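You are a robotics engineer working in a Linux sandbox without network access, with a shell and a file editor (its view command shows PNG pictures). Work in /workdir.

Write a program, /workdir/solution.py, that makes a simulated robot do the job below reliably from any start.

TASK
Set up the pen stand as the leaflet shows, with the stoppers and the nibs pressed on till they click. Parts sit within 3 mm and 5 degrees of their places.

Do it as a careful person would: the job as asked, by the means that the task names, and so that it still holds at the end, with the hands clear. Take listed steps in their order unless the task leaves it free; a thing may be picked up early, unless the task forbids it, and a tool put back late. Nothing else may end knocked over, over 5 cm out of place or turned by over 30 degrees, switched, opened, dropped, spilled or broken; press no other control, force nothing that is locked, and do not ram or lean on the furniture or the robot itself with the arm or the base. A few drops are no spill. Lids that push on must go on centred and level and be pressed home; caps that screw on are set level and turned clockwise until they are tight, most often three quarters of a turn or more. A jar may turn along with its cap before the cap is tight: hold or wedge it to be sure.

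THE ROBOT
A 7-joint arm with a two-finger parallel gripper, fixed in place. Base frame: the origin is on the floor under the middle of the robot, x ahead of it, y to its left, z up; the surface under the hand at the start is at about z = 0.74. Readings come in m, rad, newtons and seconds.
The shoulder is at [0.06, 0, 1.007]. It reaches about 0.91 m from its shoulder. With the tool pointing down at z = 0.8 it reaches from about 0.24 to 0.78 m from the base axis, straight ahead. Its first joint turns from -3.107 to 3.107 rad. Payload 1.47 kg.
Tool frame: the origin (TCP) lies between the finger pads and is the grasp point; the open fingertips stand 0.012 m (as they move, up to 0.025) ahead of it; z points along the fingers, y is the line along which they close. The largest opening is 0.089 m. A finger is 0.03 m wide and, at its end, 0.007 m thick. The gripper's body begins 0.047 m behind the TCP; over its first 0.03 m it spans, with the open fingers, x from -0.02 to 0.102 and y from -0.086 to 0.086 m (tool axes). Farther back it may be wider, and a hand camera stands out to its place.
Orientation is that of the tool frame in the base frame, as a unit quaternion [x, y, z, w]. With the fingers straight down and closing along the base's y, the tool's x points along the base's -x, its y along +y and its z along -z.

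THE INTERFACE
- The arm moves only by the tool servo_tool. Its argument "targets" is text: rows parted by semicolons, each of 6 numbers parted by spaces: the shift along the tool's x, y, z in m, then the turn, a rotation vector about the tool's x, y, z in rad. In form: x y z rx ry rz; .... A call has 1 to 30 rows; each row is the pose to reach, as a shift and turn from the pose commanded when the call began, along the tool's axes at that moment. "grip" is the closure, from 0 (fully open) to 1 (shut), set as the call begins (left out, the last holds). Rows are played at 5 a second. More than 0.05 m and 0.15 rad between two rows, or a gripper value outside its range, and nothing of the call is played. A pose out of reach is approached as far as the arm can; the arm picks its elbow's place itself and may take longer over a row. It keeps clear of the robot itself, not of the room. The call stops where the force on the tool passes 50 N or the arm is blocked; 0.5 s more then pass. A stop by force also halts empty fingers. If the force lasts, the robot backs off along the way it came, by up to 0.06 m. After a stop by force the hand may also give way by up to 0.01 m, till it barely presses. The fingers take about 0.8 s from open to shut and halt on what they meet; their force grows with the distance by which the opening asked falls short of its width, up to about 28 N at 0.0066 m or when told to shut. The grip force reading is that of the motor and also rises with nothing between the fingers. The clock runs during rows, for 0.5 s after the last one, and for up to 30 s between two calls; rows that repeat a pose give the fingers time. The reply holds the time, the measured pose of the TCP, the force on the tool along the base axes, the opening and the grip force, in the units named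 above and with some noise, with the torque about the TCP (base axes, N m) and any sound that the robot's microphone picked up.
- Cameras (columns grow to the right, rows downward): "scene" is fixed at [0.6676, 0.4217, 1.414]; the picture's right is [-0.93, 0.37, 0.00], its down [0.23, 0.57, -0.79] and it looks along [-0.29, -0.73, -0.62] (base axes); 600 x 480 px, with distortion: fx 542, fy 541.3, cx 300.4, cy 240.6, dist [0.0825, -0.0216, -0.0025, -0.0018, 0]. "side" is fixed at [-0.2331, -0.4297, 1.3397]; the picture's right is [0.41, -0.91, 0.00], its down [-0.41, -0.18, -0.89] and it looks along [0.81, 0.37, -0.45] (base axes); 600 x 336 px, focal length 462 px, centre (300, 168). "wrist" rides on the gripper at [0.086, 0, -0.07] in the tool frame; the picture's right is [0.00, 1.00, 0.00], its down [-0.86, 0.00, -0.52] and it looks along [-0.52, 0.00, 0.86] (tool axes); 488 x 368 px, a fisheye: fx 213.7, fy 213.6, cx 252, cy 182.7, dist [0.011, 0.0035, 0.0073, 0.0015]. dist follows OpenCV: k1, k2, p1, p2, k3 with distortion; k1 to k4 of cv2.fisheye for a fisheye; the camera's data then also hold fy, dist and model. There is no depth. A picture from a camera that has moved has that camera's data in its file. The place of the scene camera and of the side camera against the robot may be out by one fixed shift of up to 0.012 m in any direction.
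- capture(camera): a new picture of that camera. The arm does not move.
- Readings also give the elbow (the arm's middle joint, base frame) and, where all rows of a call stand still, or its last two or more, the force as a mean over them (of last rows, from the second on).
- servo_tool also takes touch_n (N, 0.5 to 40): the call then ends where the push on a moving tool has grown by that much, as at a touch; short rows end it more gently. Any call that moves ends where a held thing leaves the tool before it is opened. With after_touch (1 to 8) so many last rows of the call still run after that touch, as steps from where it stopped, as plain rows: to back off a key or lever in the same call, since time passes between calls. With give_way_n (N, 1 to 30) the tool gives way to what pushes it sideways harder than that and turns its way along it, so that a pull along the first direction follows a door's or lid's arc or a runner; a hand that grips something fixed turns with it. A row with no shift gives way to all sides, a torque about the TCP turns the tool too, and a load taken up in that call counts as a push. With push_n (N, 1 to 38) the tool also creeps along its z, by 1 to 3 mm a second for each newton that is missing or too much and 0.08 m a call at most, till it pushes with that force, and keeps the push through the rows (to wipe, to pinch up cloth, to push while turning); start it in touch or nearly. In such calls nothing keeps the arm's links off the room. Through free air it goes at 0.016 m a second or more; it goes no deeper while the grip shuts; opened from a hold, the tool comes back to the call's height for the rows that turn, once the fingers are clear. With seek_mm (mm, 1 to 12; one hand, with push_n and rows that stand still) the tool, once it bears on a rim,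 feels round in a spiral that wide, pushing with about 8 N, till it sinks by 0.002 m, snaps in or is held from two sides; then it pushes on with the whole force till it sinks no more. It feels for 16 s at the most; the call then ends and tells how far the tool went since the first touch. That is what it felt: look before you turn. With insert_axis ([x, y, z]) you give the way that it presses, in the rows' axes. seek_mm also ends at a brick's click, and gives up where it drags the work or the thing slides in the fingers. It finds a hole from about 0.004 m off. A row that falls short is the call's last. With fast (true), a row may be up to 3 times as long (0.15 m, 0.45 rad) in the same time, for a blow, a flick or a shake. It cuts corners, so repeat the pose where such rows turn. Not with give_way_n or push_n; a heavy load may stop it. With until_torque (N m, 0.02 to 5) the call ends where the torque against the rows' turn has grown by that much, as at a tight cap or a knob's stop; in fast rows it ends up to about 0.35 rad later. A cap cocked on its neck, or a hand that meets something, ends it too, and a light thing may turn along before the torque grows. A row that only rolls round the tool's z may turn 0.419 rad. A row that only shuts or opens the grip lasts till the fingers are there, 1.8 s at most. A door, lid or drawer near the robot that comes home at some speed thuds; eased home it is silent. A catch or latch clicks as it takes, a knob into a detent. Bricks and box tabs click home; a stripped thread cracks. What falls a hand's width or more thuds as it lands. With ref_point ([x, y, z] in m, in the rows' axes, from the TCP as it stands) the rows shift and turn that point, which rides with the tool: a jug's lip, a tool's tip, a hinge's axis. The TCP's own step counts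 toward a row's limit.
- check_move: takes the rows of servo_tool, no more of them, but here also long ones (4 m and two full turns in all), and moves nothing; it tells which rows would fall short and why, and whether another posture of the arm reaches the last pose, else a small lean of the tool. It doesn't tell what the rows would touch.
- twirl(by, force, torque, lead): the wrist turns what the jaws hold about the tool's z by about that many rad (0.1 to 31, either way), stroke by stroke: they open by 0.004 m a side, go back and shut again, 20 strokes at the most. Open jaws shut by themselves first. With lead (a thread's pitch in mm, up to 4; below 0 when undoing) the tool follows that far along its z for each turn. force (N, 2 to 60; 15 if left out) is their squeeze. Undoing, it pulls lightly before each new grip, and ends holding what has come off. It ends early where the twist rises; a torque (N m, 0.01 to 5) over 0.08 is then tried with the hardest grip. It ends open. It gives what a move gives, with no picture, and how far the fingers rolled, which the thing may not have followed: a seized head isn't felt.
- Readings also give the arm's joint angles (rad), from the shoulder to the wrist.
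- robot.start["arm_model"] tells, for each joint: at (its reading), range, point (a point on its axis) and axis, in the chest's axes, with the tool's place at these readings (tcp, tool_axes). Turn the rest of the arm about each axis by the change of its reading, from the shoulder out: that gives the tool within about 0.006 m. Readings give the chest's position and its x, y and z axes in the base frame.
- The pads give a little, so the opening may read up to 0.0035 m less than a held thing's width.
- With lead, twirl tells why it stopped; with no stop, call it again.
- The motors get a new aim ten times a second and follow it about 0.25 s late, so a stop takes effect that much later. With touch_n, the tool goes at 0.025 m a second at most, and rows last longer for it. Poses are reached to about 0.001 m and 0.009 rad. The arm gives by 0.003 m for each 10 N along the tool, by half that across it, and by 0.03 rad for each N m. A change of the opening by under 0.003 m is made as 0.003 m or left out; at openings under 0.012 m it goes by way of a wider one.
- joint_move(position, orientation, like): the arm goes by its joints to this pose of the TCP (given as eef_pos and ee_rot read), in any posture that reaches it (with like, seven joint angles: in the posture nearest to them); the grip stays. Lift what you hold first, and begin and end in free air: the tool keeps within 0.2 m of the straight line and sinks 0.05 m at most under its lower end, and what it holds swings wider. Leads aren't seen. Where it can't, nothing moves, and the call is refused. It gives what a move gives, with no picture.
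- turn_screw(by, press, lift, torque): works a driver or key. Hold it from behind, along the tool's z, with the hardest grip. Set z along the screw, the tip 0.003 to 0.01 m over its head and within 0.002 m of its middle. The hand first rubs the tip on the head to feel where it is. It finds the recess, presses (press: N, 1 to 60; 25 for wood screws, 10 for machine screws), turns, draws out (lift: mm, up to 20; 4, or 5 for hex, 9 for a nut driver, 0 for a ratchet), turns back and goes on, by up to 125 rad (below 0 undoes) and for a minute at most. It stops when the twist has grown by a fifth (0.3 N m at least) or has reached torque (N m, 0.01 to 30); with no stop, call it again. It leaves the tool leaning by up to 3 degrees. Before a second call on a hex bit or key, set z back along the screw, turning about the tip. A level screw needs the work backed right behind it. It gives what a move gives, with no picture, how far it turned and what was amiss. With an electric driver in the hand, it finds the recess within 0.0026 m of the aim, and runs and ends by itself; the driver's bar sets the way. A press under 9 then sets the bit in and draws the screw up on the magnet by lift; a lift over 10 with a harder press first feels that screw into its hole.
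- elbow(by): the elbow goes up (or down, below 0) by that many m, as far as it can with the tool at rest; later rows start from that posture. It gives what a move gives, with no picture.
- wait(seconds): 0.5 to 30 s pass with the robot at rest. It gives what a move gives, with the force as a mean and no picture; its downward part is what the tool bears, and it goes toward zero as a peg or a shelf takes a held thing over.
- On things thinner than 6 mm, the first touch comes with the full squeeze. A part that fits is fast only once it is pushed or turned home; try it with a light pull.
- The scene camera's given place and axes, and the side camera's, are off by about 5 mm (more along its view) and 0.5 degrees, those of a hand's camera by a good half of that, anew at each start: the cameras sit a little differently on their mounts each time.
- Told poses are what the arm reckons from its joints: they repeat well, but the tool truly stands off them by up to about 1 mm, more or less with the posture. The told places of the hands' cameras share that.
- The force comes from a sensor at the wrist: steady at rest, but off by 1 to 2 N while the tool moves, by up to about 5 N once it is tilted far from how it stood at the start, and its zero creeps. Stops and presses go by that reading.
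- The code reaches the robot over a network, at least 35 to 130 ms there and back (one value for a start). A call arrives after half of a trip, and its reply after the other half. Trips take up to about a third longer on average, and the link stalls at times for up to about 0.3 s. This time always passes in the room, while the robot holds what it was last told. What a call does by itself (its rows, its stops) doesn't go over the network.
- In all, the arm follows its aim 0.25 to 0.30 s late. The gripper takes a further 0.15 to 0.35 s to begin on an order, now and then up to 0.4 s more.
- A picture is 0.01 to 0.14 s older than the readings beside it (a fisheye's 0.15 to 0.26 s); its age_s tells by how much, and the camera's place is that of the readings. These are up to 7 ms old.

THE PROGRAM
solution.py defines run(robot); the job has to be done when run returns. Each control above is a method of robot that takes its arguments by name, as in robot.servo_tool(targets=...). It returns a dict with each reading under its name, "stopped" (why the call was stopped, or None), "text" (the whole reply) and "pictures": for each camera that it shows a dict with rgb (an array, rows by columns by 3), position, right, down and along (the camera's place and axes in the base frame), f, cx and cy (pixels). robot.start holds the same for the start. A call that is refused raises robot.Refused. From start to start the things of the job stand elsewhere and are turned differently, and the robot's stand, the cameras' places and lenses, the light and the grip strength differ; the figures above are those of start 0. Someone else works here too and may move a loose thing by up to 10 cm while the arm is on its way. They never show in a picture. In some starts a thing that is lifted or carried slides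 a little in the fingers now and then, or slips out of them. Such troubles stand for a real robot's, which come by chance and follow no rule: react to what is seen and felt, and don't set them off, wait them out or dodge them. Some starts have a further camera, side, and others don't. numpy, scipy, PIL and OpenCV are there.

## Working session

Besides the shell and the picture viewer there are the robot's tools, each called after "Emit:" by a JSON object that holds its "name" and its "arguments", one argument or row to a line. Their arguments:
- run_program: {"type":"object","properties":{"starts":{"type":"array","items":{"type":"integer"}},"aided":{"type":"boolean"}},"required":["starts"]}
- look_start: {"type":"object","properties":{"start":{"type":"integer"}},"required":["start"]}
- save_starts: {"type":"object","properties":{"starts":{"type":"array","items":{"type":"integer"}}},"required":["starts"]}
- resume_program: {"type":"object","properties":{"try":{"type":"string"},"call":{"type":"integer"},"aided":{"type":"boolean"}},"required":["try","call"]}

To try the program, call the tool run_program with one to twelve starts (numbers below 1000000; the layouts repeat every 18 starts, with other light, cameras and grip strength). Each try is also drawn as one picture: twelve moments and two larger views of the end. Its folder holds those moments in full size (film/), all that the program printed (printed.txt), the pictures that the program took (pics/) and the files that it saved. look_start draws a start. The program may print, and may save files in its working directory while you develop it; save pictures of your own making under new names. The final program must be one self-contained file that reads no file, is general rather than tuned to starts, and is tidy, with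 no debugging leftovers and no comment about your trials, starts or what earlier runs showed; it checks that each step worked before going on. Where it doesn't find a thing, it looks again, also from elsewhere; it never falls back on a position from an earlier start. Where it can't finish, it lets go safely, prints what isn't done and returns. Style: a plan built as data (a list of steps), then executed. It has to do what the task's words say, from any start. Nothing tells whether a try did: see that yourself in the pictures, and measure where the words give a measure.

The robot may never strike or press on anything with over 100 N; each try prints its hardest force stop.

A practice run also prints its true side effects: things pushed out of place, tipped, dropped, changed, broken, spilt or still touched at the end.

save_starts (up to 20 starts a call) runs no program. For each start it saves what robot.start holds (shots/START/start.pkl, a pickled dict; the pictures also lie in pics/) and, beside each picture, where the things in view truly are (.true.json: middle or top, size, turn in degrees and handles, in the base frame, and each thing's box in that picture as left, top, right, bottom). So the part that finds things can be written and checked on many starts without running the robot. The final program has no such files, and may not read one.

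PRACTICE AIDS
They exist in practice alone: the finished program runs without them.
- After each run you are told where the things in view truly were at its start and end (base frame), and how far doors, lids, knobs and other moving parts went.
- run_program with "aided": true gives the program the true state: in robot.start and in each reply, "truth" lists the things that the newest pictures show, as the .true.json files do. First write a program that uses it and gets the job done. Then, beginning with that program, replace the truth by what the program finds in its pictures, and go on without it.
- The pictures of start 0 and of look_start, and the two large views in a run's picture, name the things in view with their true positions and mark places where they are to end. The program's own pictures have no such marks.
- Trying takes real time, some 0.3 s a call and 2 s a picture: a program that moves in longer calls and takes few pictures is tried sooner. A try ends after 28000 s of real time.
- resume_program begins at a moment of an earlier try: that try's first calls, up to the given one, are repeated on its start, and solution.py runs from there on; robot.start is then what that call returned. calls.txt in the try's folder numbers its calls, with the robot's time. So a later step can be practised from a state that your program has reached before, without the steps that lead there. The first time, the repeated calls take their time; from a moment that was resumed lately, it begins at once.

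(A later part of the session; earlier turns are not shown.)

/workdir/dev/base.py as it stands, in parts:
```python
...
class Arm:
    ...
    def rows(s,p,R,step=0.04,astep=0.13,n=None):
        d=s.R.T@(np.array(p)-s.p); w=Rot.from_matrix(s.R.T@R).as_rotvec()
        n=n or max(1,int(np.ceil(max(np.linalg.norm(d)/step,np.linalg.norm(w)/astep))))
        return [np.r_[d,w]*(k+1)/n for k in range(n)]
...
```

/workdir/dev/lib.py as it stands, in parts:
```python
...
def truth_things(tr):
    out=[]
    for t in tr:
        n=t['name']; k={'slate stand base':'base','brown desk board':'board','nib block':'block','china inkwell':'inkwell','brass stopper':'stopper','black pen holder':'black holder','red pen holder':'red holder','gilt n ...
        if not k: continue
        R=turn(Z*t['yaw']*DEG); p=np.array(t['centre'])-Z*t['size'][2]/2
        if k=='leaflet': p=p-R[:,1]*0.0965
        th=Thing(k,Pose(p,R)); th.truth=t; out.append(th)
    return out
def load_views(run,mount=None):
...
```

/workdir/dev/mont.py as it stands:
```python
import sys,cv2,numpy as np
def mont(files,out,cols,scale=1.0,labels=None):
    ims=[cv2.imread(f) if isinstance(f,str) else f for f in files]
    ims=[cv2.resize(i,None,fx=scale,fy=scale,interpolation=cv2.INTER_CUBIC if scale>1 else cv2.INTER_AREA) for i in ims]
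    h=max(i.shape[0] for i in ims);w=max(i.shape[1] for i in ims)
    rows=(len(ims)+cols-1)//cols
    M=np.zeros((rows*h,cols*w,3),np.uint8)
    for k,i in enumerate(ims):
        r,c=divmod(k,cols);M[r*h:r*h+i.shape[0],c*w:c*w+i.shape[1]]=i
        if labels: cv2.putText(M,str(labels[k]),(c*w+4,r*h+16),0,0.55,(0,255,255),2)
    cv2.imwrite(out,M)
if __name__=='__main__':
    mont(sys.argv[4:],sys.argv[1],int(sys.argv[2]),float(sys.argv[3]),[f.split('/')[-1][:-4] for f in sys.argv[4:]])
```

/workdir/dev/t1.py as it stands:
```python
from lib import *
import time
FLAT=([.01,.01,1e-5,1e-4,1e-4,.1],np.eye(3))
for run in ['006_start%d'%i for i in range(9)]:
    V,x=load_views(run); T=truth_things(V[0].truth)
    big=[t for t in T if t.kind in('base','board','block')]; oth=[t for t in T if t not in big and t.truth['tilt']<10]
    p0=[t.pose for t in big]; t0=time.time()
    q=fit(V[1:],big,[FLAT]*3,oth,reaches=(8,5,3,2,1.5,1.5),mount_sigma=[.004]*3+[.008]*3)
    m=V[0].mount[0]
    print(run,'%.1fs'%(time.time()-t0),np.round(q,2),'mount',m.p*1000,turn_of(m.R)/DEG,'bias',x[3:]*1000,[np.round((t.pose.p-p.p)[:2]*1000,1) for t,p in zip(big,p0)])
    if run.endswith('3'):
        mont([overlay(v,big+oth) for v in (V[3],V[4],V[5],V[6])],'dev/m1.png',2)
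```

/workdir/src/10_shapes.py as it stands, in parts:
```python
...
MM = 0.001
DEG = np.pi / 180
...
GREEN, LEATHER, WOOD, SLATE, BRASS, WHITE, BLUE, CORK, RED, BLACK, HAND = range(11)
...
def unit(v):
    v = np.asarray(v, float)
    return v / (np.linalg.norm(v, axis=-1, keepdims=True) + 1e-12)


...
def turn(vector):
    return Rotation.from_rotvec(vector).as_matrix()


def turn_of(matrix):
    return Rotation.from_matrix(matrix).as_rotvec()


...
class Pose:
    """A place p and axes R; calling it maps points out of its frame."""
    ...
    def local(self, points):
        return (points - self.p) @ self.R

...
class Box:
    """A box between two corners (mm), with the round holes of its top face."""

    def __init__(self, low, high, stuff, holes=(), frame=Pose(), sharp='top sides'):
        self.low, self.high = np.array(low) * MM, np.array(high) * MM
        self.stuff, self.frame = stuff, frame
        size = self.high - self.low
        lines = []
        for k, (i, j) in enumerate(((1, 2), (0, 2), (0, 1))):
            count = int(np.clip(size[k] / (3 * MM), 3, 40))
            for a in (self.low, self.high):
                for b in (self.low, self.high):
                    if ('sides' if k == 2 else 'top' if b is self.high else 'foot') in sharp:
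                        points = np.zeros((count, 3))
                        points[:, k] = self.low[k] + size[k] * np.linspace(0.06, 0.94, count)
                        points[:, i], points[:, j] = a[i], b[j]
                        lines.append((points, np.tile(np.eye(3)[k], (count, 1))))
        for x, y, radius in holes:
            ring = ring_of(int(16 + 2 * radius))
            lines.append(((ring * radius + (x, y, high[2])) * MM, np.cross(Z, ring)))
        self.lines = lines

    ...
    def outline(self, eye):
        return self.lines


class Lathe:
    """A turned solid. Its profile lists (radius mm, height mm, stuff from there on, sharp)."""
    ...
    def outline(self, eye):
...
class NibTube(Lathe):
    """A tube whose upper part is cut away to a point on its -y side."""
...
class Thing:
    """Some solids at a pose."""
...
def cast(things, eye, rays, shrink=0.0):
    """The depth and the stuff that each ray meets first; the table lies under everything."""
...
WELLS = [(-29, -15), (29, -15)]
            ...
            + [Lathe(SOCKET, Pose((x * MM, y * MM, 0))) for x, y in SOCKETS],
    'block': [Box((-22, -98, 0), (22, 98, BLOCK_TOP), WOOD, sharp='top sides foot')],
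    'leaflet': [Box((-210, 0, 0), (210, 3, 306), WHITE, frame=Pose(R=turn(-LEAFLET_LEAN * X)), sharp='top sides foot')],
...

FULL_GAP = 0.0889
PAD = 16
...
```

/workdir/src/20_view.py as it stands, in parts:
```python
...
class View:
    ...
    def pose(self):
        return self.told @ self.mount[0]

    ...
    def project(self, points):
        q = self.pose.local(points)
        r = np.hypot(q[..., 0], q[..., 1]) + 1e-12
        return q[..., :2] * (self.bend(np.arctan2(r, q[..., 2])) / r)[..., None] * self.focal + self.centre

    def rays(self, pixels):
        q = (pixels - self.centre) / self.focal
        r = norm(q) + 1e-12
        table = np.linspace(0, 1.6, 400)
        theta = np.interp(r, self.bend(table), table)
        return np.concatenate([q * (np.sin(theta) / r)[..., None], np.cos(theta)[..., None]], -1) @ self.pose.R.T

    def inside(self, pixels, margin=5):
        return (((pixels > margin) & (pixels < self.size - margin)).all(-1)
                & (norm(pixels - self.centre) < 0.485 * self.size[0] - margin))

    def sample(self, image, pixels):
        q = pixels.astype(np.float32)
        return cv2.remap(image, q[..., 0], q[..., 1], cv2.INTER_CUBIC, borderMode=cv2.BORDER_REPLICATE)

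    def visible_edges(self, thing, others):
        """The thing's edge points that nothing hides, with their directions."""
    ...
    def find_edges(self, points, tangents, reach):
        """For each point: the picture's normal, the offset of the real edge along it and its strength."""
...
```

View /workdir/dev/m1.png

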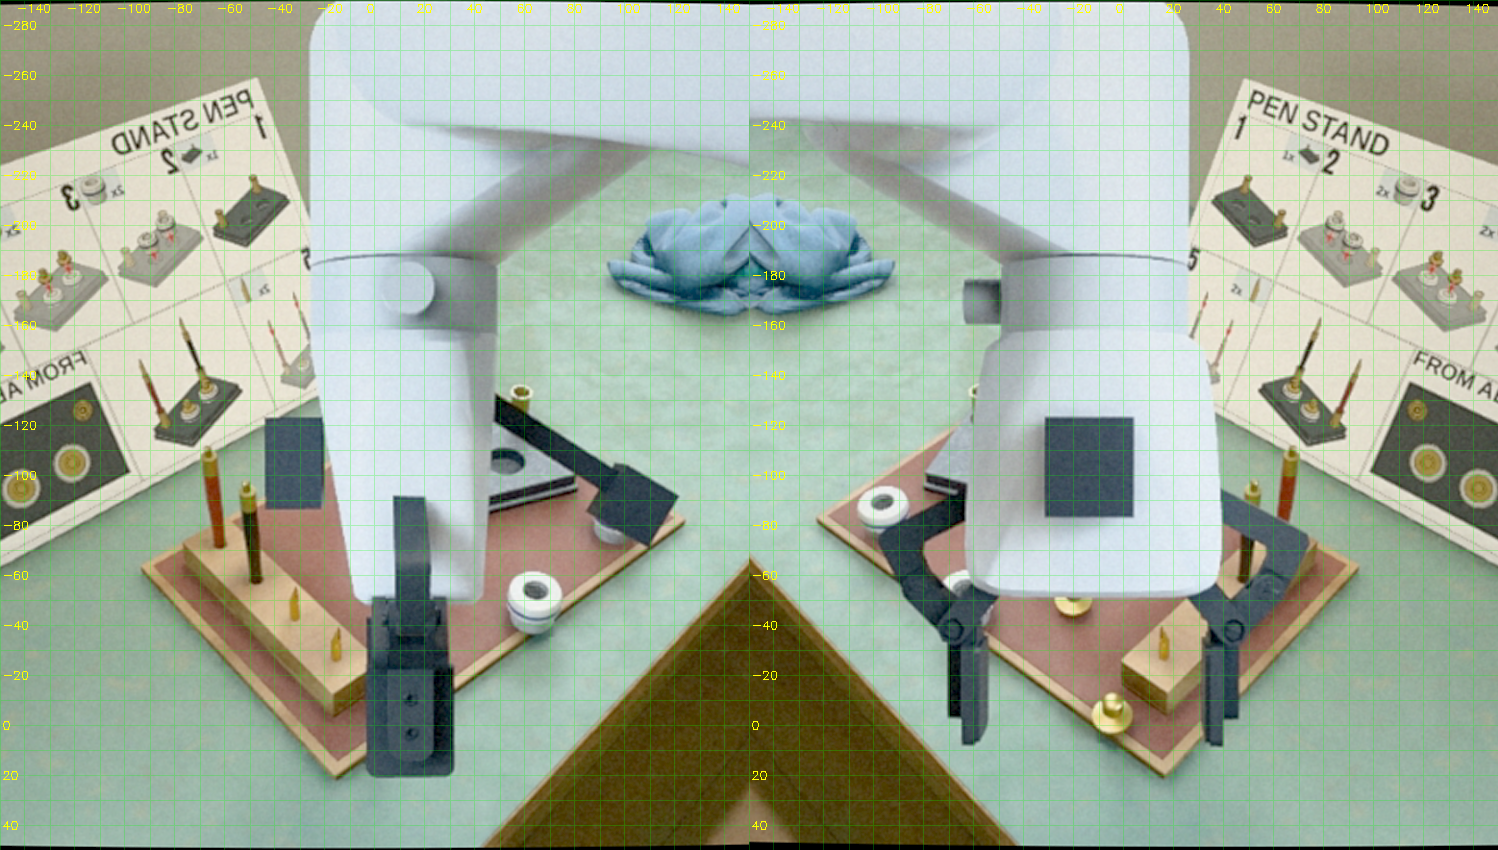

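```bash
cd /workdir; python3 dev/t1.py
```

```text
006_start0 0.4s [0.56 0.81 0.8 ] mount [-2.9004 -1.3293  3.4882] [-0.0808 -0.0487 -0.0039] bias [ 0.1331  0.8328 -0.2729] [array([-1.2, -0.7]), array([-0.8, -0.5]), array([-0.4, -0.1])]
006_start1 0.4s [0.59 0.88 0.81] mount [ 1.3844 -0.7179 -3.1142] [-0.3724  0.1127  0.0746] bias [ 0.6513 -0.6118  0.1046] [array([-0.3, -0.9]), array([ 0.2, -0.5]), array([-0.2, -0.1])]
006_start2 0.4s [0.5  0.76 0.91] mount [ 0.2093  2.6576 -3.9608] [0.074  0.4504 0.3617] bias [-0.2594  0.7764 -0.0956] [array([-0.8, -2.3]), array([-0.3, -2.9]), array([ 0.1, -2.4])]
006_start3 0.4s [0.54 0.82 0.78] mount [ 3.2405  3.6034 -1.1246] [-0.0248 -0.163   0.1861] bias [ 0.5116 -0.7148 -0.1654] [array([-1.4, -0.8]), array([-0.1, -0.4]), array([-0.3,  0.3])]
006_start4 0.4s [0.57 0.75 0.86] mount [ 1.8568 -0.9806 -4.6143] [-0.23   -0.2981  0.4909] bias [-0.7285  0.2679 -0.2019] [array([-1.4, -0.7]), array([-0.9,  0.2]), array([-0.8, -0.2])]
006_start5 0.4s [0.58 0.89 0.8 ] mount [-0.9305 -0.5941 -3.462 ] [-0.0977 -0.1751 -0.0772] bias [0.0537 0.6424 0.057 ] [array([-1.2, -0.2]), array([-1. ,  0.4]), array([-0.9,  0.1])]
006_start6 0.4s [0.56 0.86 0.81] mount [ 1.3515  2.6934 -0.2066] [-0.0211  0.1435  0.0259] bias [ 0.8238  0.0825 -0.1954] [array([-1.7, -0.4]), array([ 0.1, -0.8]), array([-1.1, -0.9])]
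006_start7 0.4s [0.52 0.78 0.87] mount [-0.7694  3.4288 -3.2001] [-0.1975  0.1675  0.2158] bias [-0.9756  0.3593  0.5265] [array([-2.2, -0.3]), array([-0.8, -1.2]), array([-1.1,  0.2])]
006_start8 0.4s [0.55 0.77 0.86] mount [ 1.7058 -0.4026 -0.001 ] [-0.037   0.2435  0.2257] bias [ 0.9606 -0.2282 -0.4868] [array([-1.7, -0.2]), array([-0.6, -0.6]), array([-0.9,  0.1])]
```

View /workdir/dev/m1.png

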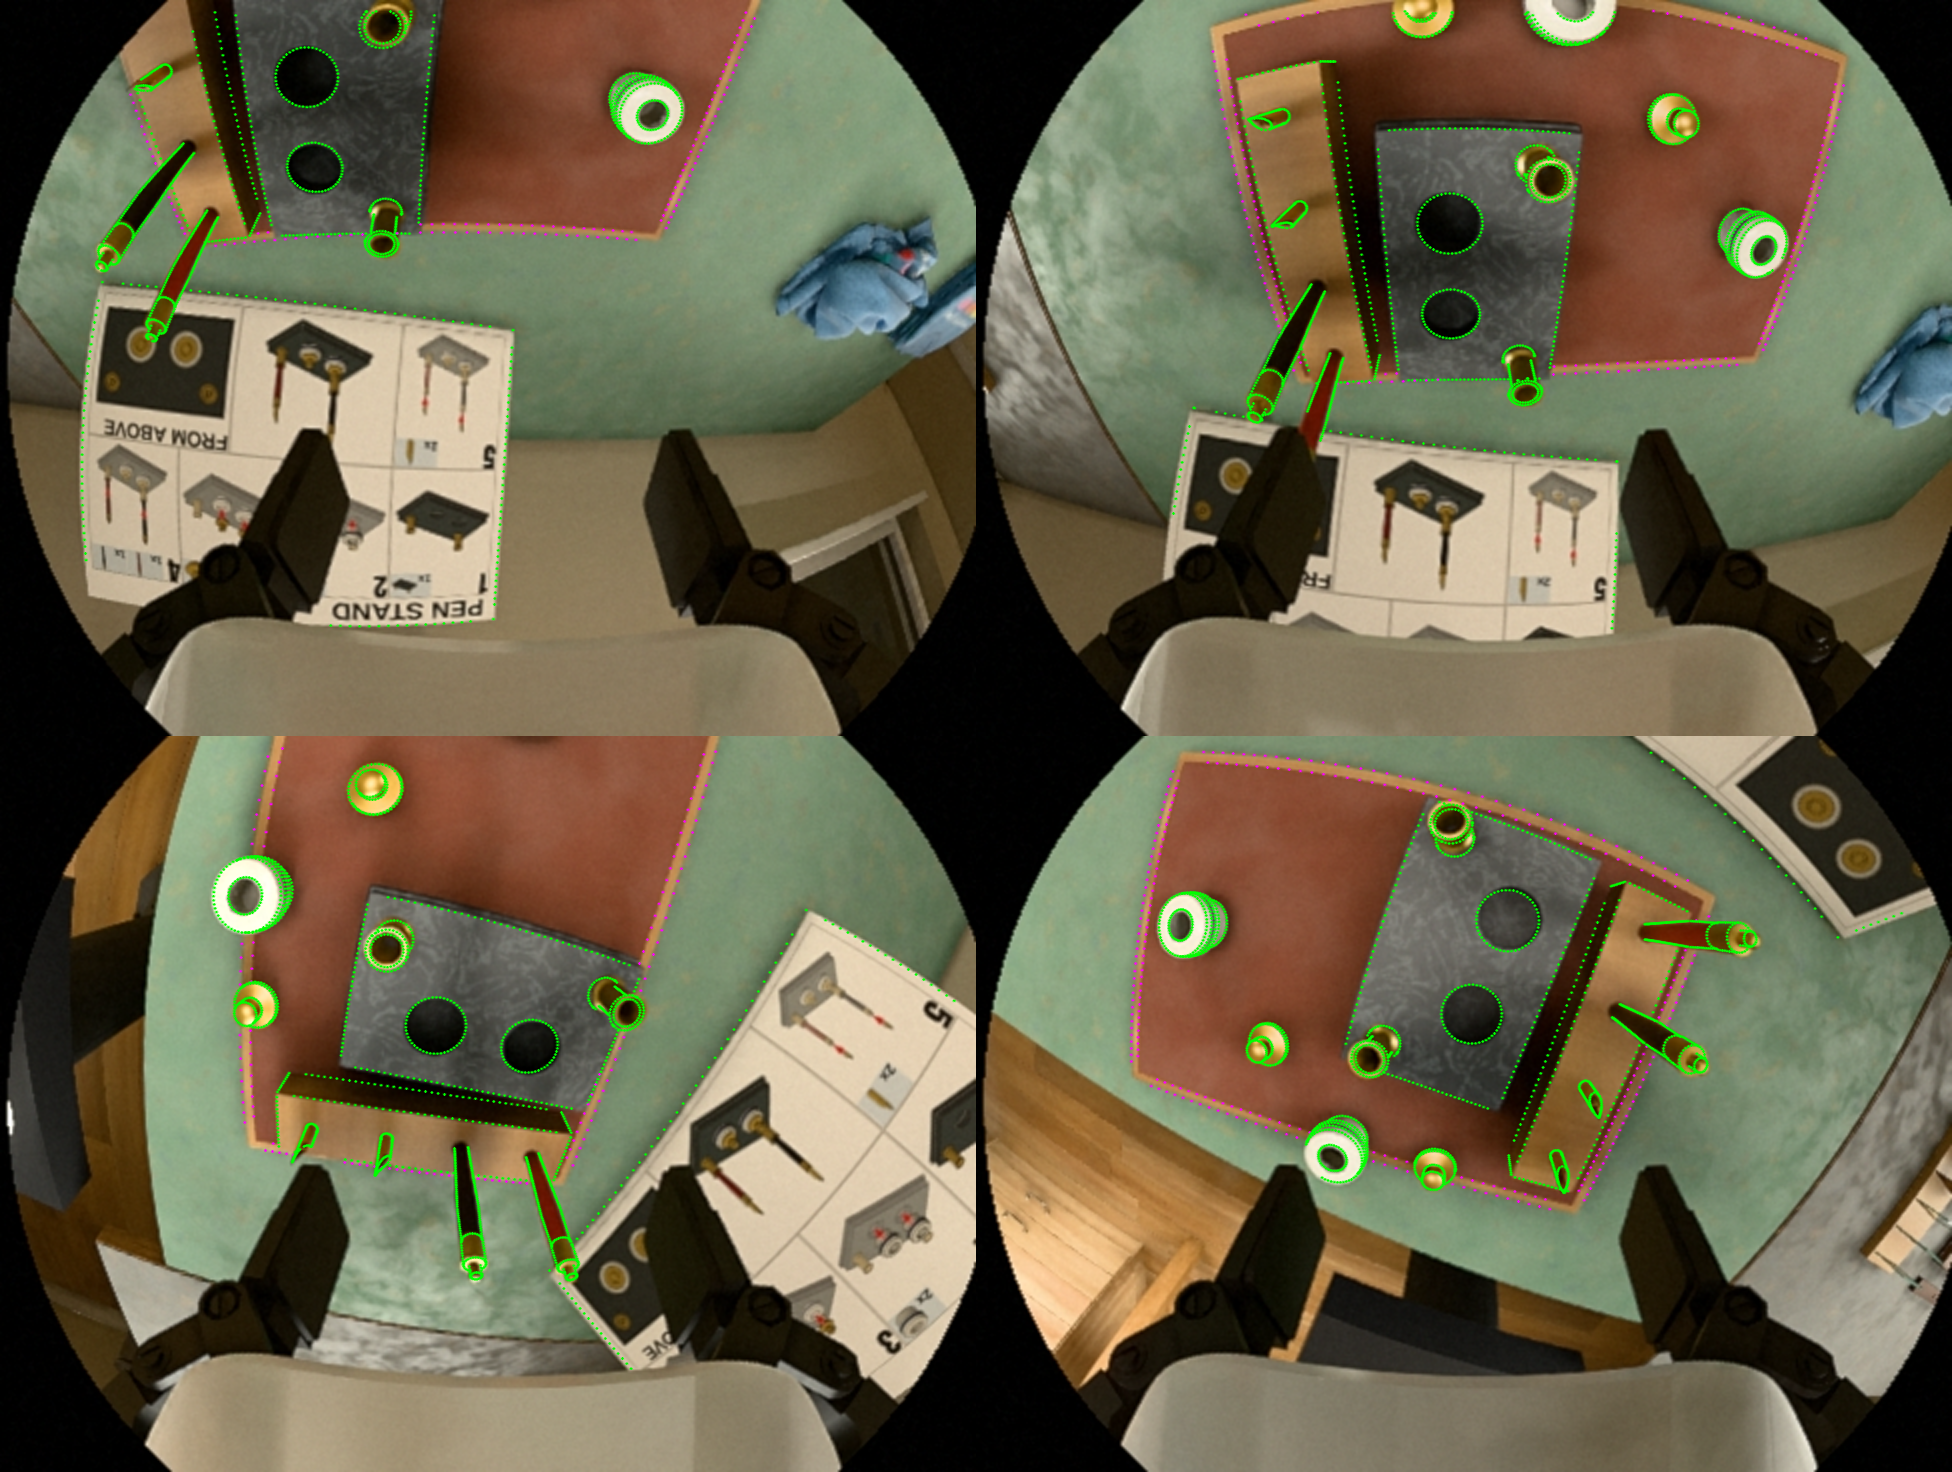

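```bash
cd /workdir && cat > dev/shapefit.py <<'E'
from lib import *
import scipy.sparse as sp, scipy.sparse.linalg as sl
P=dict(bix=187,biy=122,box=195,boy=130,hx=81,hy=51,top=24,wx=29,wy=-15,wr=17.5,sx=63,sy=29,fr=10.5,fz=26,tr=7.5,lr=10,lz=58,ir=7.8,
 kx=22,ky=98,kz=30,
 ifr=16.9,isz=17.5,ib1=21.5,ib2=26,ir1=21,itr=20.3,itz=30.5,imr=10,imz=32.2,
 sfr=14.5,sz1=7,sz2=10,skr=7.4,skz1=17,skz2=26,spr=9.9,
 p30=4.6,p80=6,pfr=5.6,pf1=105,pf2=121,ppr=2.8,ppz=128.2,nr=3.8,lw=210,ll=306,lean=30)
def build(k,p):
    g=type('o',(),p)
    if k=='board': return [Box((-g.box,-g.boy,0),(g.box,g.boy,9.9),WOOD,sharp='top'),Box((-g.bix,-g.biy,0),(g.bix,g.biy,10),LEATHER,sharp='top')]
    if k=='base':
        S=[(0,g.top,BRASS,0),(g.fr,g.top,BRASS,1),(g.fr,g.top+1.5,BRASS,0),(g.tr,28,BRASS,0),(g.tr,53,BRASS,0),(g.lr,g.lz-1.5,BRASS,0),(g.lr,g.lz,BRASS,1),(g.ir,g.lz,BRASS,1),(5.5,g.lz-1.8,BRASS,0),(5.5,26,BRASS,0),(0,26,BRASS,0)]
        return [Box((-85,-55,0),(85,55,6),SLATE,sharp=''),Box((-g.hx,-g.hy,0),(g.hx,g.hy,g.top),SLATE,[(s*g.wx,g.wy,g.wr) for s in(-1,1)],sharp='top')]+[Lathe(S,Pose((s*g.sx*MM,g.sy*MM,0))) for s in (-1,1)]
    if k=='block': return [Box((-g.kx,-g.ky,0),(g.kx,g.ky,g.kz),WOOD,sharp='top sides')]
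    if k=='leaflet': return [Box((-g.lw,0,0),(g.lw,1,g.ll),WHITE,frame=Pose(R=turn(-g.lean*DEG*X)),sharp='top sides foot')]
    if k=='inkwell': return [Lathe([(0,0,WHITE,0),(15.7,0,WHITE,0),(g.ifr,1.2,WHITE,1),(g.ifr,15,WHITE,0),(g.ir1,g.isz,WHITE,1),(g.ir1,g.ib1,BLUE,1),(g.ir1,g.ib2,WHITE,1),(g.itr,g.itz,WHITE,1),(18,33,WHITE,0),(10.8,33,WHITE,0),(g.imr,g.imz,SLATE,1),(g.imr,5,SLATE,0),(0,5,SLATE,0)])]
    if k=='stopper': return [Lathe([(0,0,CORK,0),(9,0,CORK,1),(g.spr,1.2,CORK,0),(g.spr,g.sz1,BRASS,0),(g.sfr,g.sz1,BRASS,1),(g.sfr,g.sz2,BRASS,1),(4.8,12,BRASS,0),(4.8,15,BRASS,0),(g.skr,g.skz1,BRASS,1),(g.skr,g.skz2,BRASS,1),(4,27.7,BRASS,0),(0,28,BRASS,0)])]
    if 'holder' in k: s=RED; return [Lathe([(0,0,s,0),(4.4,0,s,1),(g.p30,30,s,0),(g.p80,80,s,0),(5.3,g.pf1-.1,BRASS,0),(g.pfr,g.pf1,BRASS,1),(g.pfr,g.pf2,BRASS,1),(g.ppr,g.pf2,BRASS,0),(g.ppr,g.ppz,BRASS,1),(2,129.3,BRASS,0),(0,129.3,BRASS,0)])]
    return MODELS[k]
OWN={'board':'bix biy','base':'hx hy top wx wy wr sx sy fr tr lr lz ir','block':'kx ky kz','leaflet':'lw ll lean','inkwell':'ifr isz ib1 ib2 ir1 itr itz imr imz','stopper':'sfr sz1 sz2 skr skz1 skz2 spr','black holder':'p30 p80 pfr pf1 pf2 ppr ppz','red holder':'p30 p80 pfr pf1 pf2 ppr ppz','nib':''}
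OWN['board']+=' box boy'
names=sorted({n for v in OWN.values() for n in v.split()},key=list(P).index)
runs=[]
for run in ['006_start%d'%i for i in range(9)]+['004_start13']:
    V,x=load_views(run); T=[t for t in truth_things(V[0].truth) if t.truth['tilt']<10]
    if run[:3]=='004': V=V[:12]+V[16:]; T=[t for t in T if t.kind not in('nib','black holder')]
    for t in T:
        z={'board':.74,'leaflet':.74,'nib':.78}.get(t.kind,.756 if 'holder' in t.kind else .75); t.pose.p[2]=z; t.p0=t.pose.p.copy()
    big=[t for t in T if t.kind in('base','board','block')]
    fit(V[1:],big,[([.01,.01,1e-5,1e-4,1e-4,.1],np.eye(3))]*3,[t for t in T if t not in big],reaches=(8,5,3,2),mount_sigma=[.004]*3+[.008]*3)
    runs.append((run,V[1:],T))
for it in range(7):
    reach=[4,3,2,2,1.5,1.5,1.5][it]
    M={k:build(k,P) for k in OWN}; D={k:{n:build(k,{**P,n:P[n]+0.002}) for n in OWN[k].split()} for k in OWN}
    col=len(names); blocks=[]; pri=[1/1.5**2]*col; rows=[];offs=[];ws=[]; kinds=[]
    for run,V,T in runs:
        mc=col; col+=6; pri+=[1/.004**2]*3+[1/.01**2]*3
        for t in T: t.solids=M[t.kind]
        for t in T:
            t.col=col; col+=6; tl=1e-4 if 'holder' not in t.kind else 0.02
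            pri+=list(np.array([.01,.01,1e-5,tl,tl,.1])**-2.)
            for v in V:
                eye=v.pose.p; A,_=t.outline(eye); p,tg=v.visible_edges(t,[o for o in T if o is not t])
                if len(p)<4: continue
                idx=np.argmin(((p[:,None]-A[None])**2).sum(-1),1)
                nrm,off,st=v.find_edges(p,tg,reach); px=v.project(p)
                g=np.stack([np.sum((v.project(p+1e-5*e)-px)*nrm,1) for e in np.eye(3)],1)/1e-5
                r=sp.lil_matrix((len(p),2000)); cam=v.pose; r=np.zeros((len(p),900))
                r[:,t.col:t.col+6]=np.hstack([g,np.cross(p-t.pose.p,g)]); r[:,mc:mc+6]=-np.hstack([g@cam.R,np.cross(p-cam.p,g)@cam.R])
                for n,sol in D[t.kind].items():
                    B,_=Thing(t.kind,t.pose,sol).outline(eye)
                    if len(B)==len(A): r[:,names.index(n)]=((B-A)[idx]*g).sum(1)/0.002
                rows.append(sp.csr_matrix(r)); offs.append(off); ws.append(np.clip(st/1.5,0,1)**2); kinds+=[t.kind]*len(p)
        blocks.append(mc)
    J=sp.vstack(rows).tocsr()[:,:col]; offs=np.concatenate(offs); ws=np.concatenate(ws); step=np.zeros(col)
    for sc in (1,.6,.4,.3):
        w=ws/(1+((offs-J@step)/(sc*reach))**2)**2
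        step=np.linalg.solve((J.T@sp.diags(w)@J).toarray()+np.diag(pri),J.T@(w*offs))
    for i,n in enumerate(names): P[n]+=step[i]
    for (run,V,T),mc in zip(runs,blocks):
        V[0].mount[0]=V[0].mount[0]@Pose(step[mc:mc+3],turn(step[mc+3:mc+6]))
        for t in T: t.pose=Pose(t.pose.p+step[t.col:t.col+3],turn(step[t.col+3:t.col+6])@t.pose.R)
    res=offs-J@step; kinds=np.array(kinds)
    print(it,{k:round(float(np.median(abs(res[kinds==k]))),2) for k in OWN})
print({n:round(float(P[n]),2) for n in names})
for run,V,T in runs:
    m=V[0].mount[0]; print(run,np.round(m.p*1000,1),np.round(turn_of(m.R)/DEG,2),' '.join('%s(%.1f,%.1f)'%(t.kind[:3],*((t.pose.p-t.p0)[:2]*1000)) for t in T if t.kind!='leaflet'))
print([np.round(t.pose.R.T@(t.pose.p-t.p0)*1000,1) for _,_,T in runs for t in T if t.kind=='leaflet'])
pickle.dump([(run,V[0].mount[0].p,V[0].mount[0].R,[(t.kind,t.pose.p,t.pose.R) for t in T]) for run,V,T in runs],open('dev/fitted.pkl','wb'))
E
time python3 dev/shapefit.py
```

```text
0 {'board': 0.18, 'base': 0.32, 'block': 0.22, 'leaflet': 0.28, 'inkwell': 0.38, 'stopper': 0.25, 'black holder': 0.29, 'red holder': 0.25, 'nib': 0.37}
1 {'board': 0.18, 'base': 0.32, 'block': 0.21, 'leaflet': 0.24, 'inkwell': 0.34, 'stopper': 0.23, 'black holder': 0.27, 'red holder': 0.24, 'nib': 0.34}
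2 {'board': 0.17, 'base': 0.31, 'block': 0.2, 'leaflet': 0.23, 'inkwell': 0.28, 'stopper': 0.23, 'black holder': 0.26, 'red holder': 0.23, 'nib': 0.33}
3 {'board': 0.17, 'base': 0.3, 'block': 0.2, 'leaflet': 0.22, 'inkwell': 0.27, 'stopper': 0.21, 'black holder': 0.26, 'red holder': 0.23, 'nib': 0.33}
4 {'board': 0.17, 'base': 0.3, 'block': 0.2, 'leaflet': 0.21, 'inkwell': 0.26, 'stopper': 0.21, 'black holder': 0.26, 'red holder': 0.23, 'nib': 0.33}
5 {'board': 0.17, 'base': 0.3, 'block': 0.2, 'leaflet': 0.21, 'inkwell': 0.26, 'stopper': 0.21, 'black holder': 0.26, 'red holder': 0.23, 'nib': 0.33}
6 {'board': 0.17, 'base': 0.3, 'block': 0.2, 'leaflet': 0.22, 'inkwell': 0.26, 'stopper': 0.21, 'black holder': 0.26, 'red holder': 0.23, 'nib': 0.33}
{'bix': 186.91, 'biy': 121.89, 'box': 193.88, 'boy': 128.91, 'hx': 81.94, 'hy': 51.94, 'top': 23.99, 'wx': 29.97, 'wy': -15.85, 'wr': 17.4, 'sx': 64.03, 'sy': 30.14, 'fr': 10.84, 'tr': 8.16, 'lr': 8.72, 'lz': 55.8, 'ir': 7.5, 'kx': 22.17, 'ky': 97.92, 'kz': 30.25, 'ifr': 16.87, 'isz': 17.34, 'ib1': 21.71, 'ib2': 25.46, 'ir1': 21.06, 'itr': 20.05, 'itz': 32.21, 'imr': 9.26, 'imz': 32.94, 'sfr': 14.76, 'sz1': 10.35, 'sz2': 10.35, 'skr': 7.45, 'skz1': 18.6, 'skz2': 26.47, 'spr': 14.48, 'p30': 4.15, 'p80': 5.5, 'pfr': 6.0, 'pf1': 104.24, 'pf2': 120.57, 'ppr': 2.67, 'ppz': 128.49, 'lw': 213.57, 'll': 305.64, 'lean': 29.6}
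006_start0 [-3.  -1.8  3.4] [-0.18 -0.03 -0.05] bas(-0.2,-0.5) ink(-1.3,-0.1) bla(-0.6,0.0) ink(-0.3,0.0) red(-0.7,-0.4) sto(-1.3,0.4) nib(-0.6,0.3) sto(0.1,-0.3) nib(-0.6,-0.4) boa(-0.7,-0.3) blo(-0.3,0.2)
006_start1 [ 1.7 -0.5 -2.8] [-0.35  0.08  0.01] bas(0.1,-0.0) ink(-0.4,-0.1) bla(0.2,0.0) ink(0.6,-1.1) red(-0.3,0.5) nib(0.2,-0.3) sto(0.1,-0.3) nib(0.4,-0.3) blo(0.3,-0.1) boa(-0.1,-0.3)
006_start2 [ 0.8  1.7 -3.5] [-0.05  0.39  0.3 ] bas(-0.1,-1.7) bla(-0.2,-1.8) ink(0.5,-1.8) red(-0.0,-1.9) sto(0.1,-1.3) nib(-0.1,-1.6) sto(0.0,-1.3) nib(0.0,-1.7) blo(-0.5,-2.1) boa(0.3,-2.5)
006_start3 [ 3.4  3.5 -1.1] [-0.04 -0.17  0.08] bas(-0.9,-0.6) ink(-0.3,-0.5) bla(-0.2,-0.1) ink(-0.9,-0.6) red(-0.5,-0.4) sto(0.1,0.0) nib(-0.7,0.2) sto(-0.2,-0.1) nib(-0.4,-0.2) blo(-0.2,-0.2) boa(-0.1,-0.2)
006_start4 [ 1.8 -1.  -4.7] [-0.25 -0.27  0.44] bas(-0.6,-0.0) bla(-0.5,-0.7) ink(-0.1,0.5) red(-0.8,-0.4) sto(-0.2,0.3) nib(-0.6,-0.1) sto(-0.4,0.3) nib(-0.7,-0.1) boa(-0.7,0.2) blo(-0.9,0.2)
006_start5 [-1.3 -0.6 -3.5] [-0.08 -0.11 -0.07] bas(-0.6,0.2) ink(-0.8,0.6) bla(-0.9,0.2) ink(0.0,0.3) red(0.0,-0.5) sto(-0.4,0.5) nib(-0.4,0.2) sto(-0.8,0.9) nib(-0.6,-0.4) blo(-1.4,0.9) boa(-0.6,0.4)
006_start6 [1.7 2.  0.1] [-0.14  0.13 -0.12] bas(-0.6,-0.6) bla(-0.3,-1.0) ink(-0.6,-0.6) red(-0.5,-0.3) nib(-0.6,-0.5) sto(-0.6,-0.1) nib(0.2,-0.7) boa(-0.0,-1.1) blo(-0.7,-0.6)
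006_start7 [-0.6  3.3 -2.9] [-0.22  0.15  0.15] bas(-1.4,0.1) bla(-0.8,-0.2) red(-0.1,-0.5) sto(-1.4,-0.2) nib(-0.9,-0.2) sto(-0.8,-0.7) nib(0.0,-0.3) blo(-0.9,-0.8) boa(-0.9,0.1)
006_start8 [ 2.1 -0.6  0.3] [-0.05  0.19  0.19] bas(-0.9,0.5) ink(0.2,0.9) bla(-0.3,0.1) ink(0.1,0.4) red(-0.2,0.8) nib(-0.5,-0.2) sto(-0.4,0.5) nib(-0.3,0.1) blo(-0.9,-0.0) boa(-0.7,0.1)
004_start13 [-1.1  4.2 -1.5] [-0.15 -0.43 -0.13] bas(-0.1,0.2) ink(0.1,0.5) ink(0.6,-0.3) red(-0.2,0.3) sto(-0.2,0.1) boa(-0.0,-0.4) blo(0.0,0.5)
[array([2.2, 4. , 0. ]), array([ 1.7,  6. , -0. ])]
real	0m50.403s
user	0m53.349s
sys	0m0.620s
```

```bash
cd /workdir && cat > dev/t2.py <<'E'
from lib import *
F={r[0]:r for r in pickle.load(open('dev/fitted.pkl','rb'))}
r=F['004_start13']; V,x=load_views('004_start13',[Pose(r[1],r[2])])
base=[Pose(p,R) for k,p,R in r[3] if k=='base'][0]
def side(v,o,w,z0,z1,res=0.0001):
    a=v.pose.p-o; u=unit(np.cross(Z,a))
    xs=np.arange(-w,w,res); zs=np.arange(z1,z0,-res)
    P=o+xs[None,:,None]*u+zs[:,None,None]*Z
    im=v.sample(v.rgb,v.project(P)).clip(0,255)[...,::-1]; im=(255*(im/255)**.7).astype(np.uint8).copy()
    for z in np.arange(np.ceil(z0*200)/200,z1,0.005): y=int((z1-z)/res); cv2.line(im,(0,y),(14,y),(0,255,0),1); cv2.line(im,(im.shape[1]//2-5,y),(im.shape[1]//2+5,y),(0,255,0),1); cv2.putText(im,'%d'%round(z*1000),(14,y+4),0,.4,(0,255,255),1)
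    for x in np.arange(-.01,.011,.005): c=int((x+w)/res); cv2.line(im,(c,0),(c,im.shape[0]),(0,160,0),1)
    return im
ims=[]
for v,s in ((V[18],1),(V[19],1),(V[16],-1),(V[5],-1),(V[7],-1),(V[12],1)):
    ims.append(side(v,base([s*.064,.03,0]),.016,.005,.08))
mont(ims,'dev/m1.png',6)
E
python3 dev/t2.py
```

```text
(no output)
```

View /workdir/dev/m1.png

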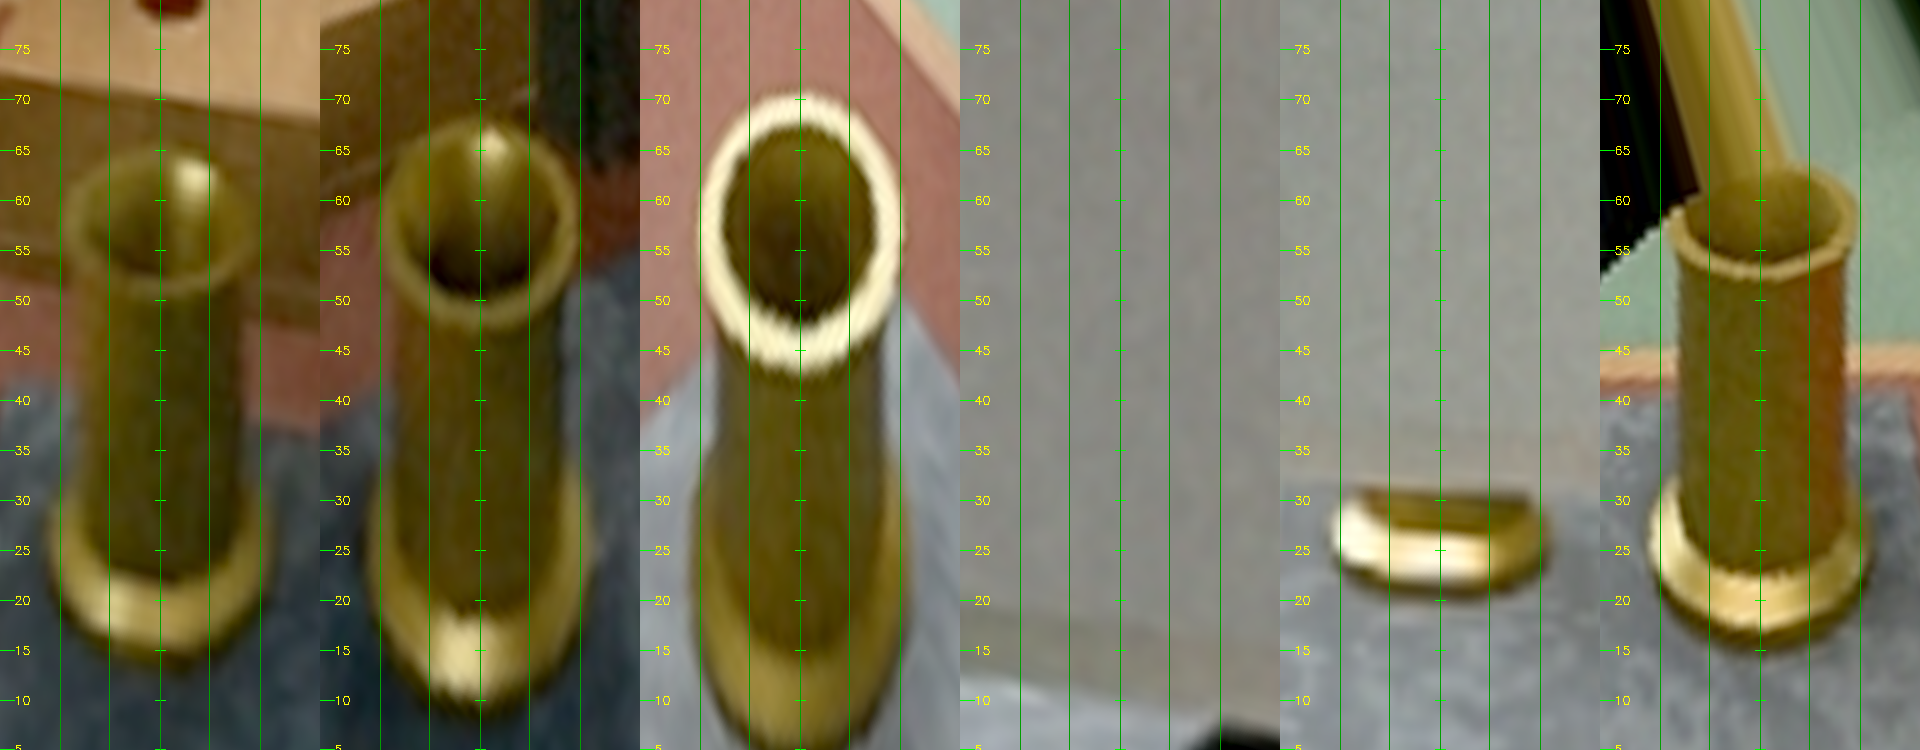

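```bash
cd /workdir && python3 - <<'E'
import re
s=open('src/10_shapes.py').read()
a=s.index("WELLS = "); b=s.index("FULL_GAP = ")
s=s[:a]+'''WELLS = [(-30, -16), (30, -16)]
SOCKETS = [(-64, 30), (64, 30)]
RACK = {'nib': [(0, -75), (0, -25)], 'black holder': [(0, 25)], 'red holder': [(0, 75)]}
SLATE_TOP, SOCKET_TOP, BLOCK_TOP = 24, 58, 30
SOCKET = [(0, 24, BRASS, 0), (10.9, 24, BRASS, 1), (10.9, 25.8, BRASS, 0), (8.1, 28, BRASS, 0), (8.1, 53, BRASS, 0),
          (9.7, 57, BRASS, 0), (9.7, 58, BRASS, 1), (7.7, 58, BRASS, 1), (5.2, 50, BRASS, 0), (5.2, 26, BRASS, 0),
          (0, 26, BRASS, 0)]
LEAFLET_LEAN = 30 * DEG


def holder(stuff):
    return [Lathe([(0, 0, stuff, 0), (4.4, 0, stuff, 1), (4.4, 30, stuff, 0), (5.6, 80, stuff, 0), (5.3, 104.2, BRASS, 0),
                   (6, 104.3, BRASS, 1), (6, 120.6, BRASS, 1), (2.7, 120.6, BRASS, 0), (2.7, 128.4, BRASS, 1),
                   (2, 129, BRASS, 0), (0, 129, BRASS, 0)])]


MODELS = {
    'board': [Box((-193.9, -128.9, 0), (193.9, 128.9, 9.9), WOOD, sharp='top'),
              Box((-186.9, -121.9, 0), (186.9, 121.9, 10), LEATHER, sharp='top')],
    'base': [Box((-85, -55, 0), (85, 55, 6), SLATE, sharp=''),
             Box((-82, -52, 0), (82, 52, SLATE_TOP), SLATE, [(x, y, 17.4) for x, y in WELLS], sharp='top')]
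            + [Lathe(SOCKET, Pose((x * MM, y * MM, 0))) for x, y in SOCKETS],
    'block': [Box((-22.1, -98, 0), (22.1, 98, BLOCK_TOP), WOOD)],
    'leaflet': [Box((-212, 0, 0), (212, 3, 306), WHITE, frame=Pose(R=turn(-LEAFLET_LEAN * X)), sharp='top sides foot')],
    'inkwell': [Lathe([(0, 0, WHITE, 0), (15.7, 0, WHITE, 0), (16.9, 1.2, WHITE, 1), (16.9, 15, WHITE, 0),
                       (21, 17.4, WHITE, 1), (21, 21.7, BLUE, 1), (21, 25.5, WHITE, 1), (20.9, 28, WHITE, 0),
                       (20, 32.2, WHITE, 1), (18, 33, WHITE, 0), (10.3, 33, WHITE, 0), (9.6, 32.8, SLATE, 1),
                       (9.6, 5, SLATE, 0), (0, 5, SLATE, 0)])],
    'stopper': [Lathe([(0, 0, CORK, 0), (9, 0, CORK, 1), (9.8, 1.2, CORK, 0), (9.8, 7, BRASS, 0), (14.6, 7, BRASS, 1),
                       (14.6, 10.2, BRASS, 1), (4.8, 12, BRASS, 0), (4.8, 15, BRASS, 0), (7.4, 17.2, BRASS, 1),
                       (7.4, 26.4, BRASS, 1), (4, 27.8, BRASS, 0), (0, 28, BRASS, 0)])],
    'black holder': holder(BLACK),
    'red holder': holder(RED),
    'nib': [NibTube()],
}

'''+s[b:]
open('src/10_shapes.py','w').write(s)
E
cat > dev/col.py <<'E'
from lib import *
NAMES='GREEN LEATHER WOOD SLATE BRASS WHITE BLUE CORK RED BLACK HAND'.split()
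data=[]
for run,mp,mR,TT in pickle.load(open('dev/fitted.pkl','rb')):
    V,x=load_views(run,[Pose(mp,mR)]); T=[Thing(k,Pose(p,R)) for k,p,R in TT]; board=[t for t in T if t.kind=='board'][0]
    for v in V[1:8]:
        px=np.stack(np.meshgrid(np.arange(488.),np.arange(368.)),-1).reshape(-1,2); D=v.rays(px)
        d,s=cast([t for t in T if t.kind!='leaflet']+[v.hand],v.pose.p,D); P=board.pose.local(v.pose.p+D*d[:,None])
        s[(s==GREEN)&~((abs(P[:,0])<.25)&(abs(P[:,1])<.16))]=99; s[~v.inside(px)]=99
        s=s.reshape(368,488).astype(np.uint8); k=np.ones((3,3),np.uint8); s[cv2.erode(s,k)!=cv2.dilate(s,k)]=99
        data.append((run,cv2.GaussianBlur(v.rgb,(0,0),0.7).astype(np.float16),s))
pickle.dump(data,open('dev/col.pkl','wb'))
for run,rgb,s in data[::4]:
    L=np.log(rgb.astype(float)+6); f=np.stack([L[...,0]-L[...,1],L[...,2]-L[...,1],L.mean(-1)],-1)
    print(run[-7:],' '.join('%s(%.2f %.2f %.1f)'%(NAMES[c][:3],*np.median(f[s==c],0)) for c in (0,1,2,3,4,5,8) if (s==c).sum()>20))
E
python3 dev/col.py; python3 -c "import matplotlib, sklearn" ; python3 -c "import torch"
```

```text
_start0 GRE(-0.18 -0.18 4.8) LEA(0.57 -0.38 4.2) WOO(0.32 -0.64 4.5) SLA(-0.03 -0.03 4.6) BRA(0.26 -1.37 4.1) WHI(0.00 -0.06 5.4) RED(1.20 -1.17 3.4)
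_start0 GRE(-0.17 -0.19 5.0) LEA(0.50 -0.28 4.6) WOO(0.35 -0.71 4.4) SLA(-0.04 -0.03 4.5) BRA(0.24 -1.17 4.2) WHI(0.00 -0.05 5.5) RED(1.24 -1.18 3.4)
_start1 GRE(-0.31 -0.15 4.3) LEA(0.53 -0.22 4.2) WOO(0.29 -0.68 4.1) SLA(-0.10 0.05 4.1) BRA(0.24 -1.21 3.7) WHI(0.00 -0.05 5.2) RED(1.39 -0.98 3.0)
_start1 GRE(-0.27 -0.19 4.4) LEA(0.57 -0.26 4.0) WOO(0.31 -0.76 4.1) SLA(-0.07 0.02 4.1) BRA(0.25 -1.34 3.6) WHI(-0.01 -0.04 5.3) RED(1.33 -1.16 3.1)
_start2 GRE(-0.16 -0.17 5.1) LEA(0.47 -0.22 4.7) WOO(0.32 -0.62 4.5) SLA(-0.03 -0.05 4.2) BRA(0.30 -1.56 3.8) WHI(0.01 -0.05 5.5) RED(1.24 -1.36 3.5)
_start2 GRE(-0.18 -0.19 4.9) LEA(0.51 -0.27 4.4) WOO(0.31 -0.53 4.6) SLA(-0.02 -0.01 4.6) BRA(0.23 -0.92 4.4) WHI(0.05 -0.07 5.3) RED(0.76 -1.44 3.8)
_start3 GRE(-0.14 -0.23 4.8) LEA(0.54 -0.35 4.4) WOO(0.30 -0.53 4.6) SLA(-0.01 -0.08 4.3) BRA(0.27 -1.20 4.1) WHI(0.04 -0.10 5.4) RED(1.25 -1.27 3.3)
_start4 GRE(-0.22 -0.09 5.0) LEA(0.41 -0.13 4.6) WOO(0.19 -0.31 4.9) SLA(-0.09 0.06 4.7) BRA(0.18 -1.01 4.3) WHI(-0.04 0.00 5.5) RED(1.22 -0.91 3.5)
_start4 GRE(-0.23 -0.12 4.9) LEA(0.42 -0.15 4.6) WOO(0.23 -0.51 4.5) SLA(-0.11 0.07 4.6) BRA(0.17 -1.00 4.1) WHI(-0.03 -0.01 5.5) RED(1.30 -0.90 3.6)
_start5 GRE(-0.20 -0.12 4.9) LEA(0.46 -0.19 4.6) WOO(0.23 -0.39 4.7) SLA(-0.06 0.03 5.0) BRA(0.18 -0.78 4.7) WHI(0.00 -0.03 5.5) RED(1.14 -1.19 3.4)
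_start5 GRE(-0.17 -0.15 5.1) LEA(0.47 -0.20 4.6) WOO(0.26 -0.36 4.9) SLA(-0.03 -0.01 4.9) BRA(0.20 -0.92 4.2) WHI(-0.01 -0.02 5.5) RED(1.27 -1.12 3.5)
_start6 GRE(-0.08 -0.18 5.2) LEA(0.54 -0.21 4.7) WOO(0.33 -0.37 5.0) SLA(0.03 -0.01 4.7) BRA(0.32 -1.48 3.9) WHI(0.02 -0.06 5.5) RED(1.37 -1.28 3.6)
_start6 GRE(-0.11 -0.18 5.1) LEA(0.55 -0.22 4.8) WOO(0.35 -0.46 4.9) SLA(0.04 -0.02 4.9) BRA(0.33 -1.19 4.3) WHI(0.01 -0.04 5.5) RED(0.85 -1.08 4.2)
_start7 GRE(-0.20 -0.09 5.0) LEA(0.43 -0.12 4.6) WOO(0.23 -0.30 4.8) SLA(-0.08 0.08 4.6) BRA(0.19 -0.91 4.2) RED(1.25 -1.14 3.4)
_start8 GRE(-0.10 -0.18 5.2) LEA(0.57 -0.28 4.6) WOO(0.30 -0.38 5.1) SLA(0.03 -0.03 4.8) BRA(0.30 -1.26 4.3) WHI(0.01 -0.03 5.5) RED(1.23 -1.25 3.6)
_start8 GRE(-0.11 -0.19 5.2) LEA(0.56 -0.26 4.8) WOO(0.31 -0.42 5.1) SLA(0.03 -0.02 4.8) BRA(0.30 -1.17 4.3) WHI(0.00 -0.00 5.6) RED(1.32 -1.20 3.6)
start13 GRE(-0.20 -0.12 5.2) LEA(0.55 -0.24 4.2) WOO(0.29 -0.55 4.6) SLA(-0.04 -0.02 4.4) BRA(0.26 -1.74 3.8) WHI(-0.01 -0.03 5.3)
start13 GRE(-0.20 -0.12 4.9) LEA(0.43 -0.17 4.6) WOO(0.25 -0.46 4.6) SLA(-0.01 -0.02 3.4) BRA(0.25 -1.10 4.4)Traceback (most recent call last):
  File "<string>", line 1, in <module>
    import matplotlib, sklearn
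ModuleNotFoundError: No module named 'matplotlib'
Traceback (most recent call last):
  File "<string>", line 1, in <module>
    import torch
ModuleNotFoundError: No module named 'torch'
```

```bash
cd /workdir && cat > dev/col2.py <<'E'
from lib import *
data=pickle.load(open('dev/col.pkl','rb'))
COL={0:(0,200,0),1:(60,60,200),2:(0,140,255),3:(160,160,160),4:(0,255,255),5:(255,255,255),6:(255,80,0),8:(255,0,255),9:(255,255,0)}
F={c:[] for c in COL}; rng=np.random.default_rng(0)
for run,rgb,s in data:
    L=np.log(rgb.astype(float)+6); f=np.stack([L[...,0]-L[...,1],L[...,2]-L[...,1],L.mean(-1)],-1)
    ref=(np.median(f[s==0],0)+np.median(f[s==1],0))/2-np.array([.17,-.2,4.75]); f=f-ref
    for c in COL:
        x=f[s==c]
        if len(x): F[c].append(x[rng.integers(len(x),size=min(len(x),120))])
im=np.zeros((800,1800,3),np.uint8)
pts=[(c,x) for c in COL for x in np.vstack(F[c])]; rng.shuffle(pts)
for c,x in pts:
    cv2.circle(im,(int(200+x[0]*400),int(150-x[1]*300)),1,COL[c],-1)
    cv2.circle(im,(int(900+(x[2]-2)*220),int(150-x[1]*300)),1,COL[c],-1)
for k in np.arange(-.5,1.6,.25): cv2.putText(im,'%.2f'%k,(int(185+k*400),795),0,.4,(255,255,255),1)
for k in np.arange(-2,.5,.25): cv2.putText(im,'%.2f'%k,(0,int(154-k*300)),0,.4,(255,255,255),1)
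for k in np.arange(2,6,.5): cv2.putText(im,'%.1f'%k,(int(890+(k-2)*220),795),0,.4,(255,255,255),1)
cv2.imwrite('dev/m1.png',im)
E
python3 dev/col2.py
```

```text
(no output)
```

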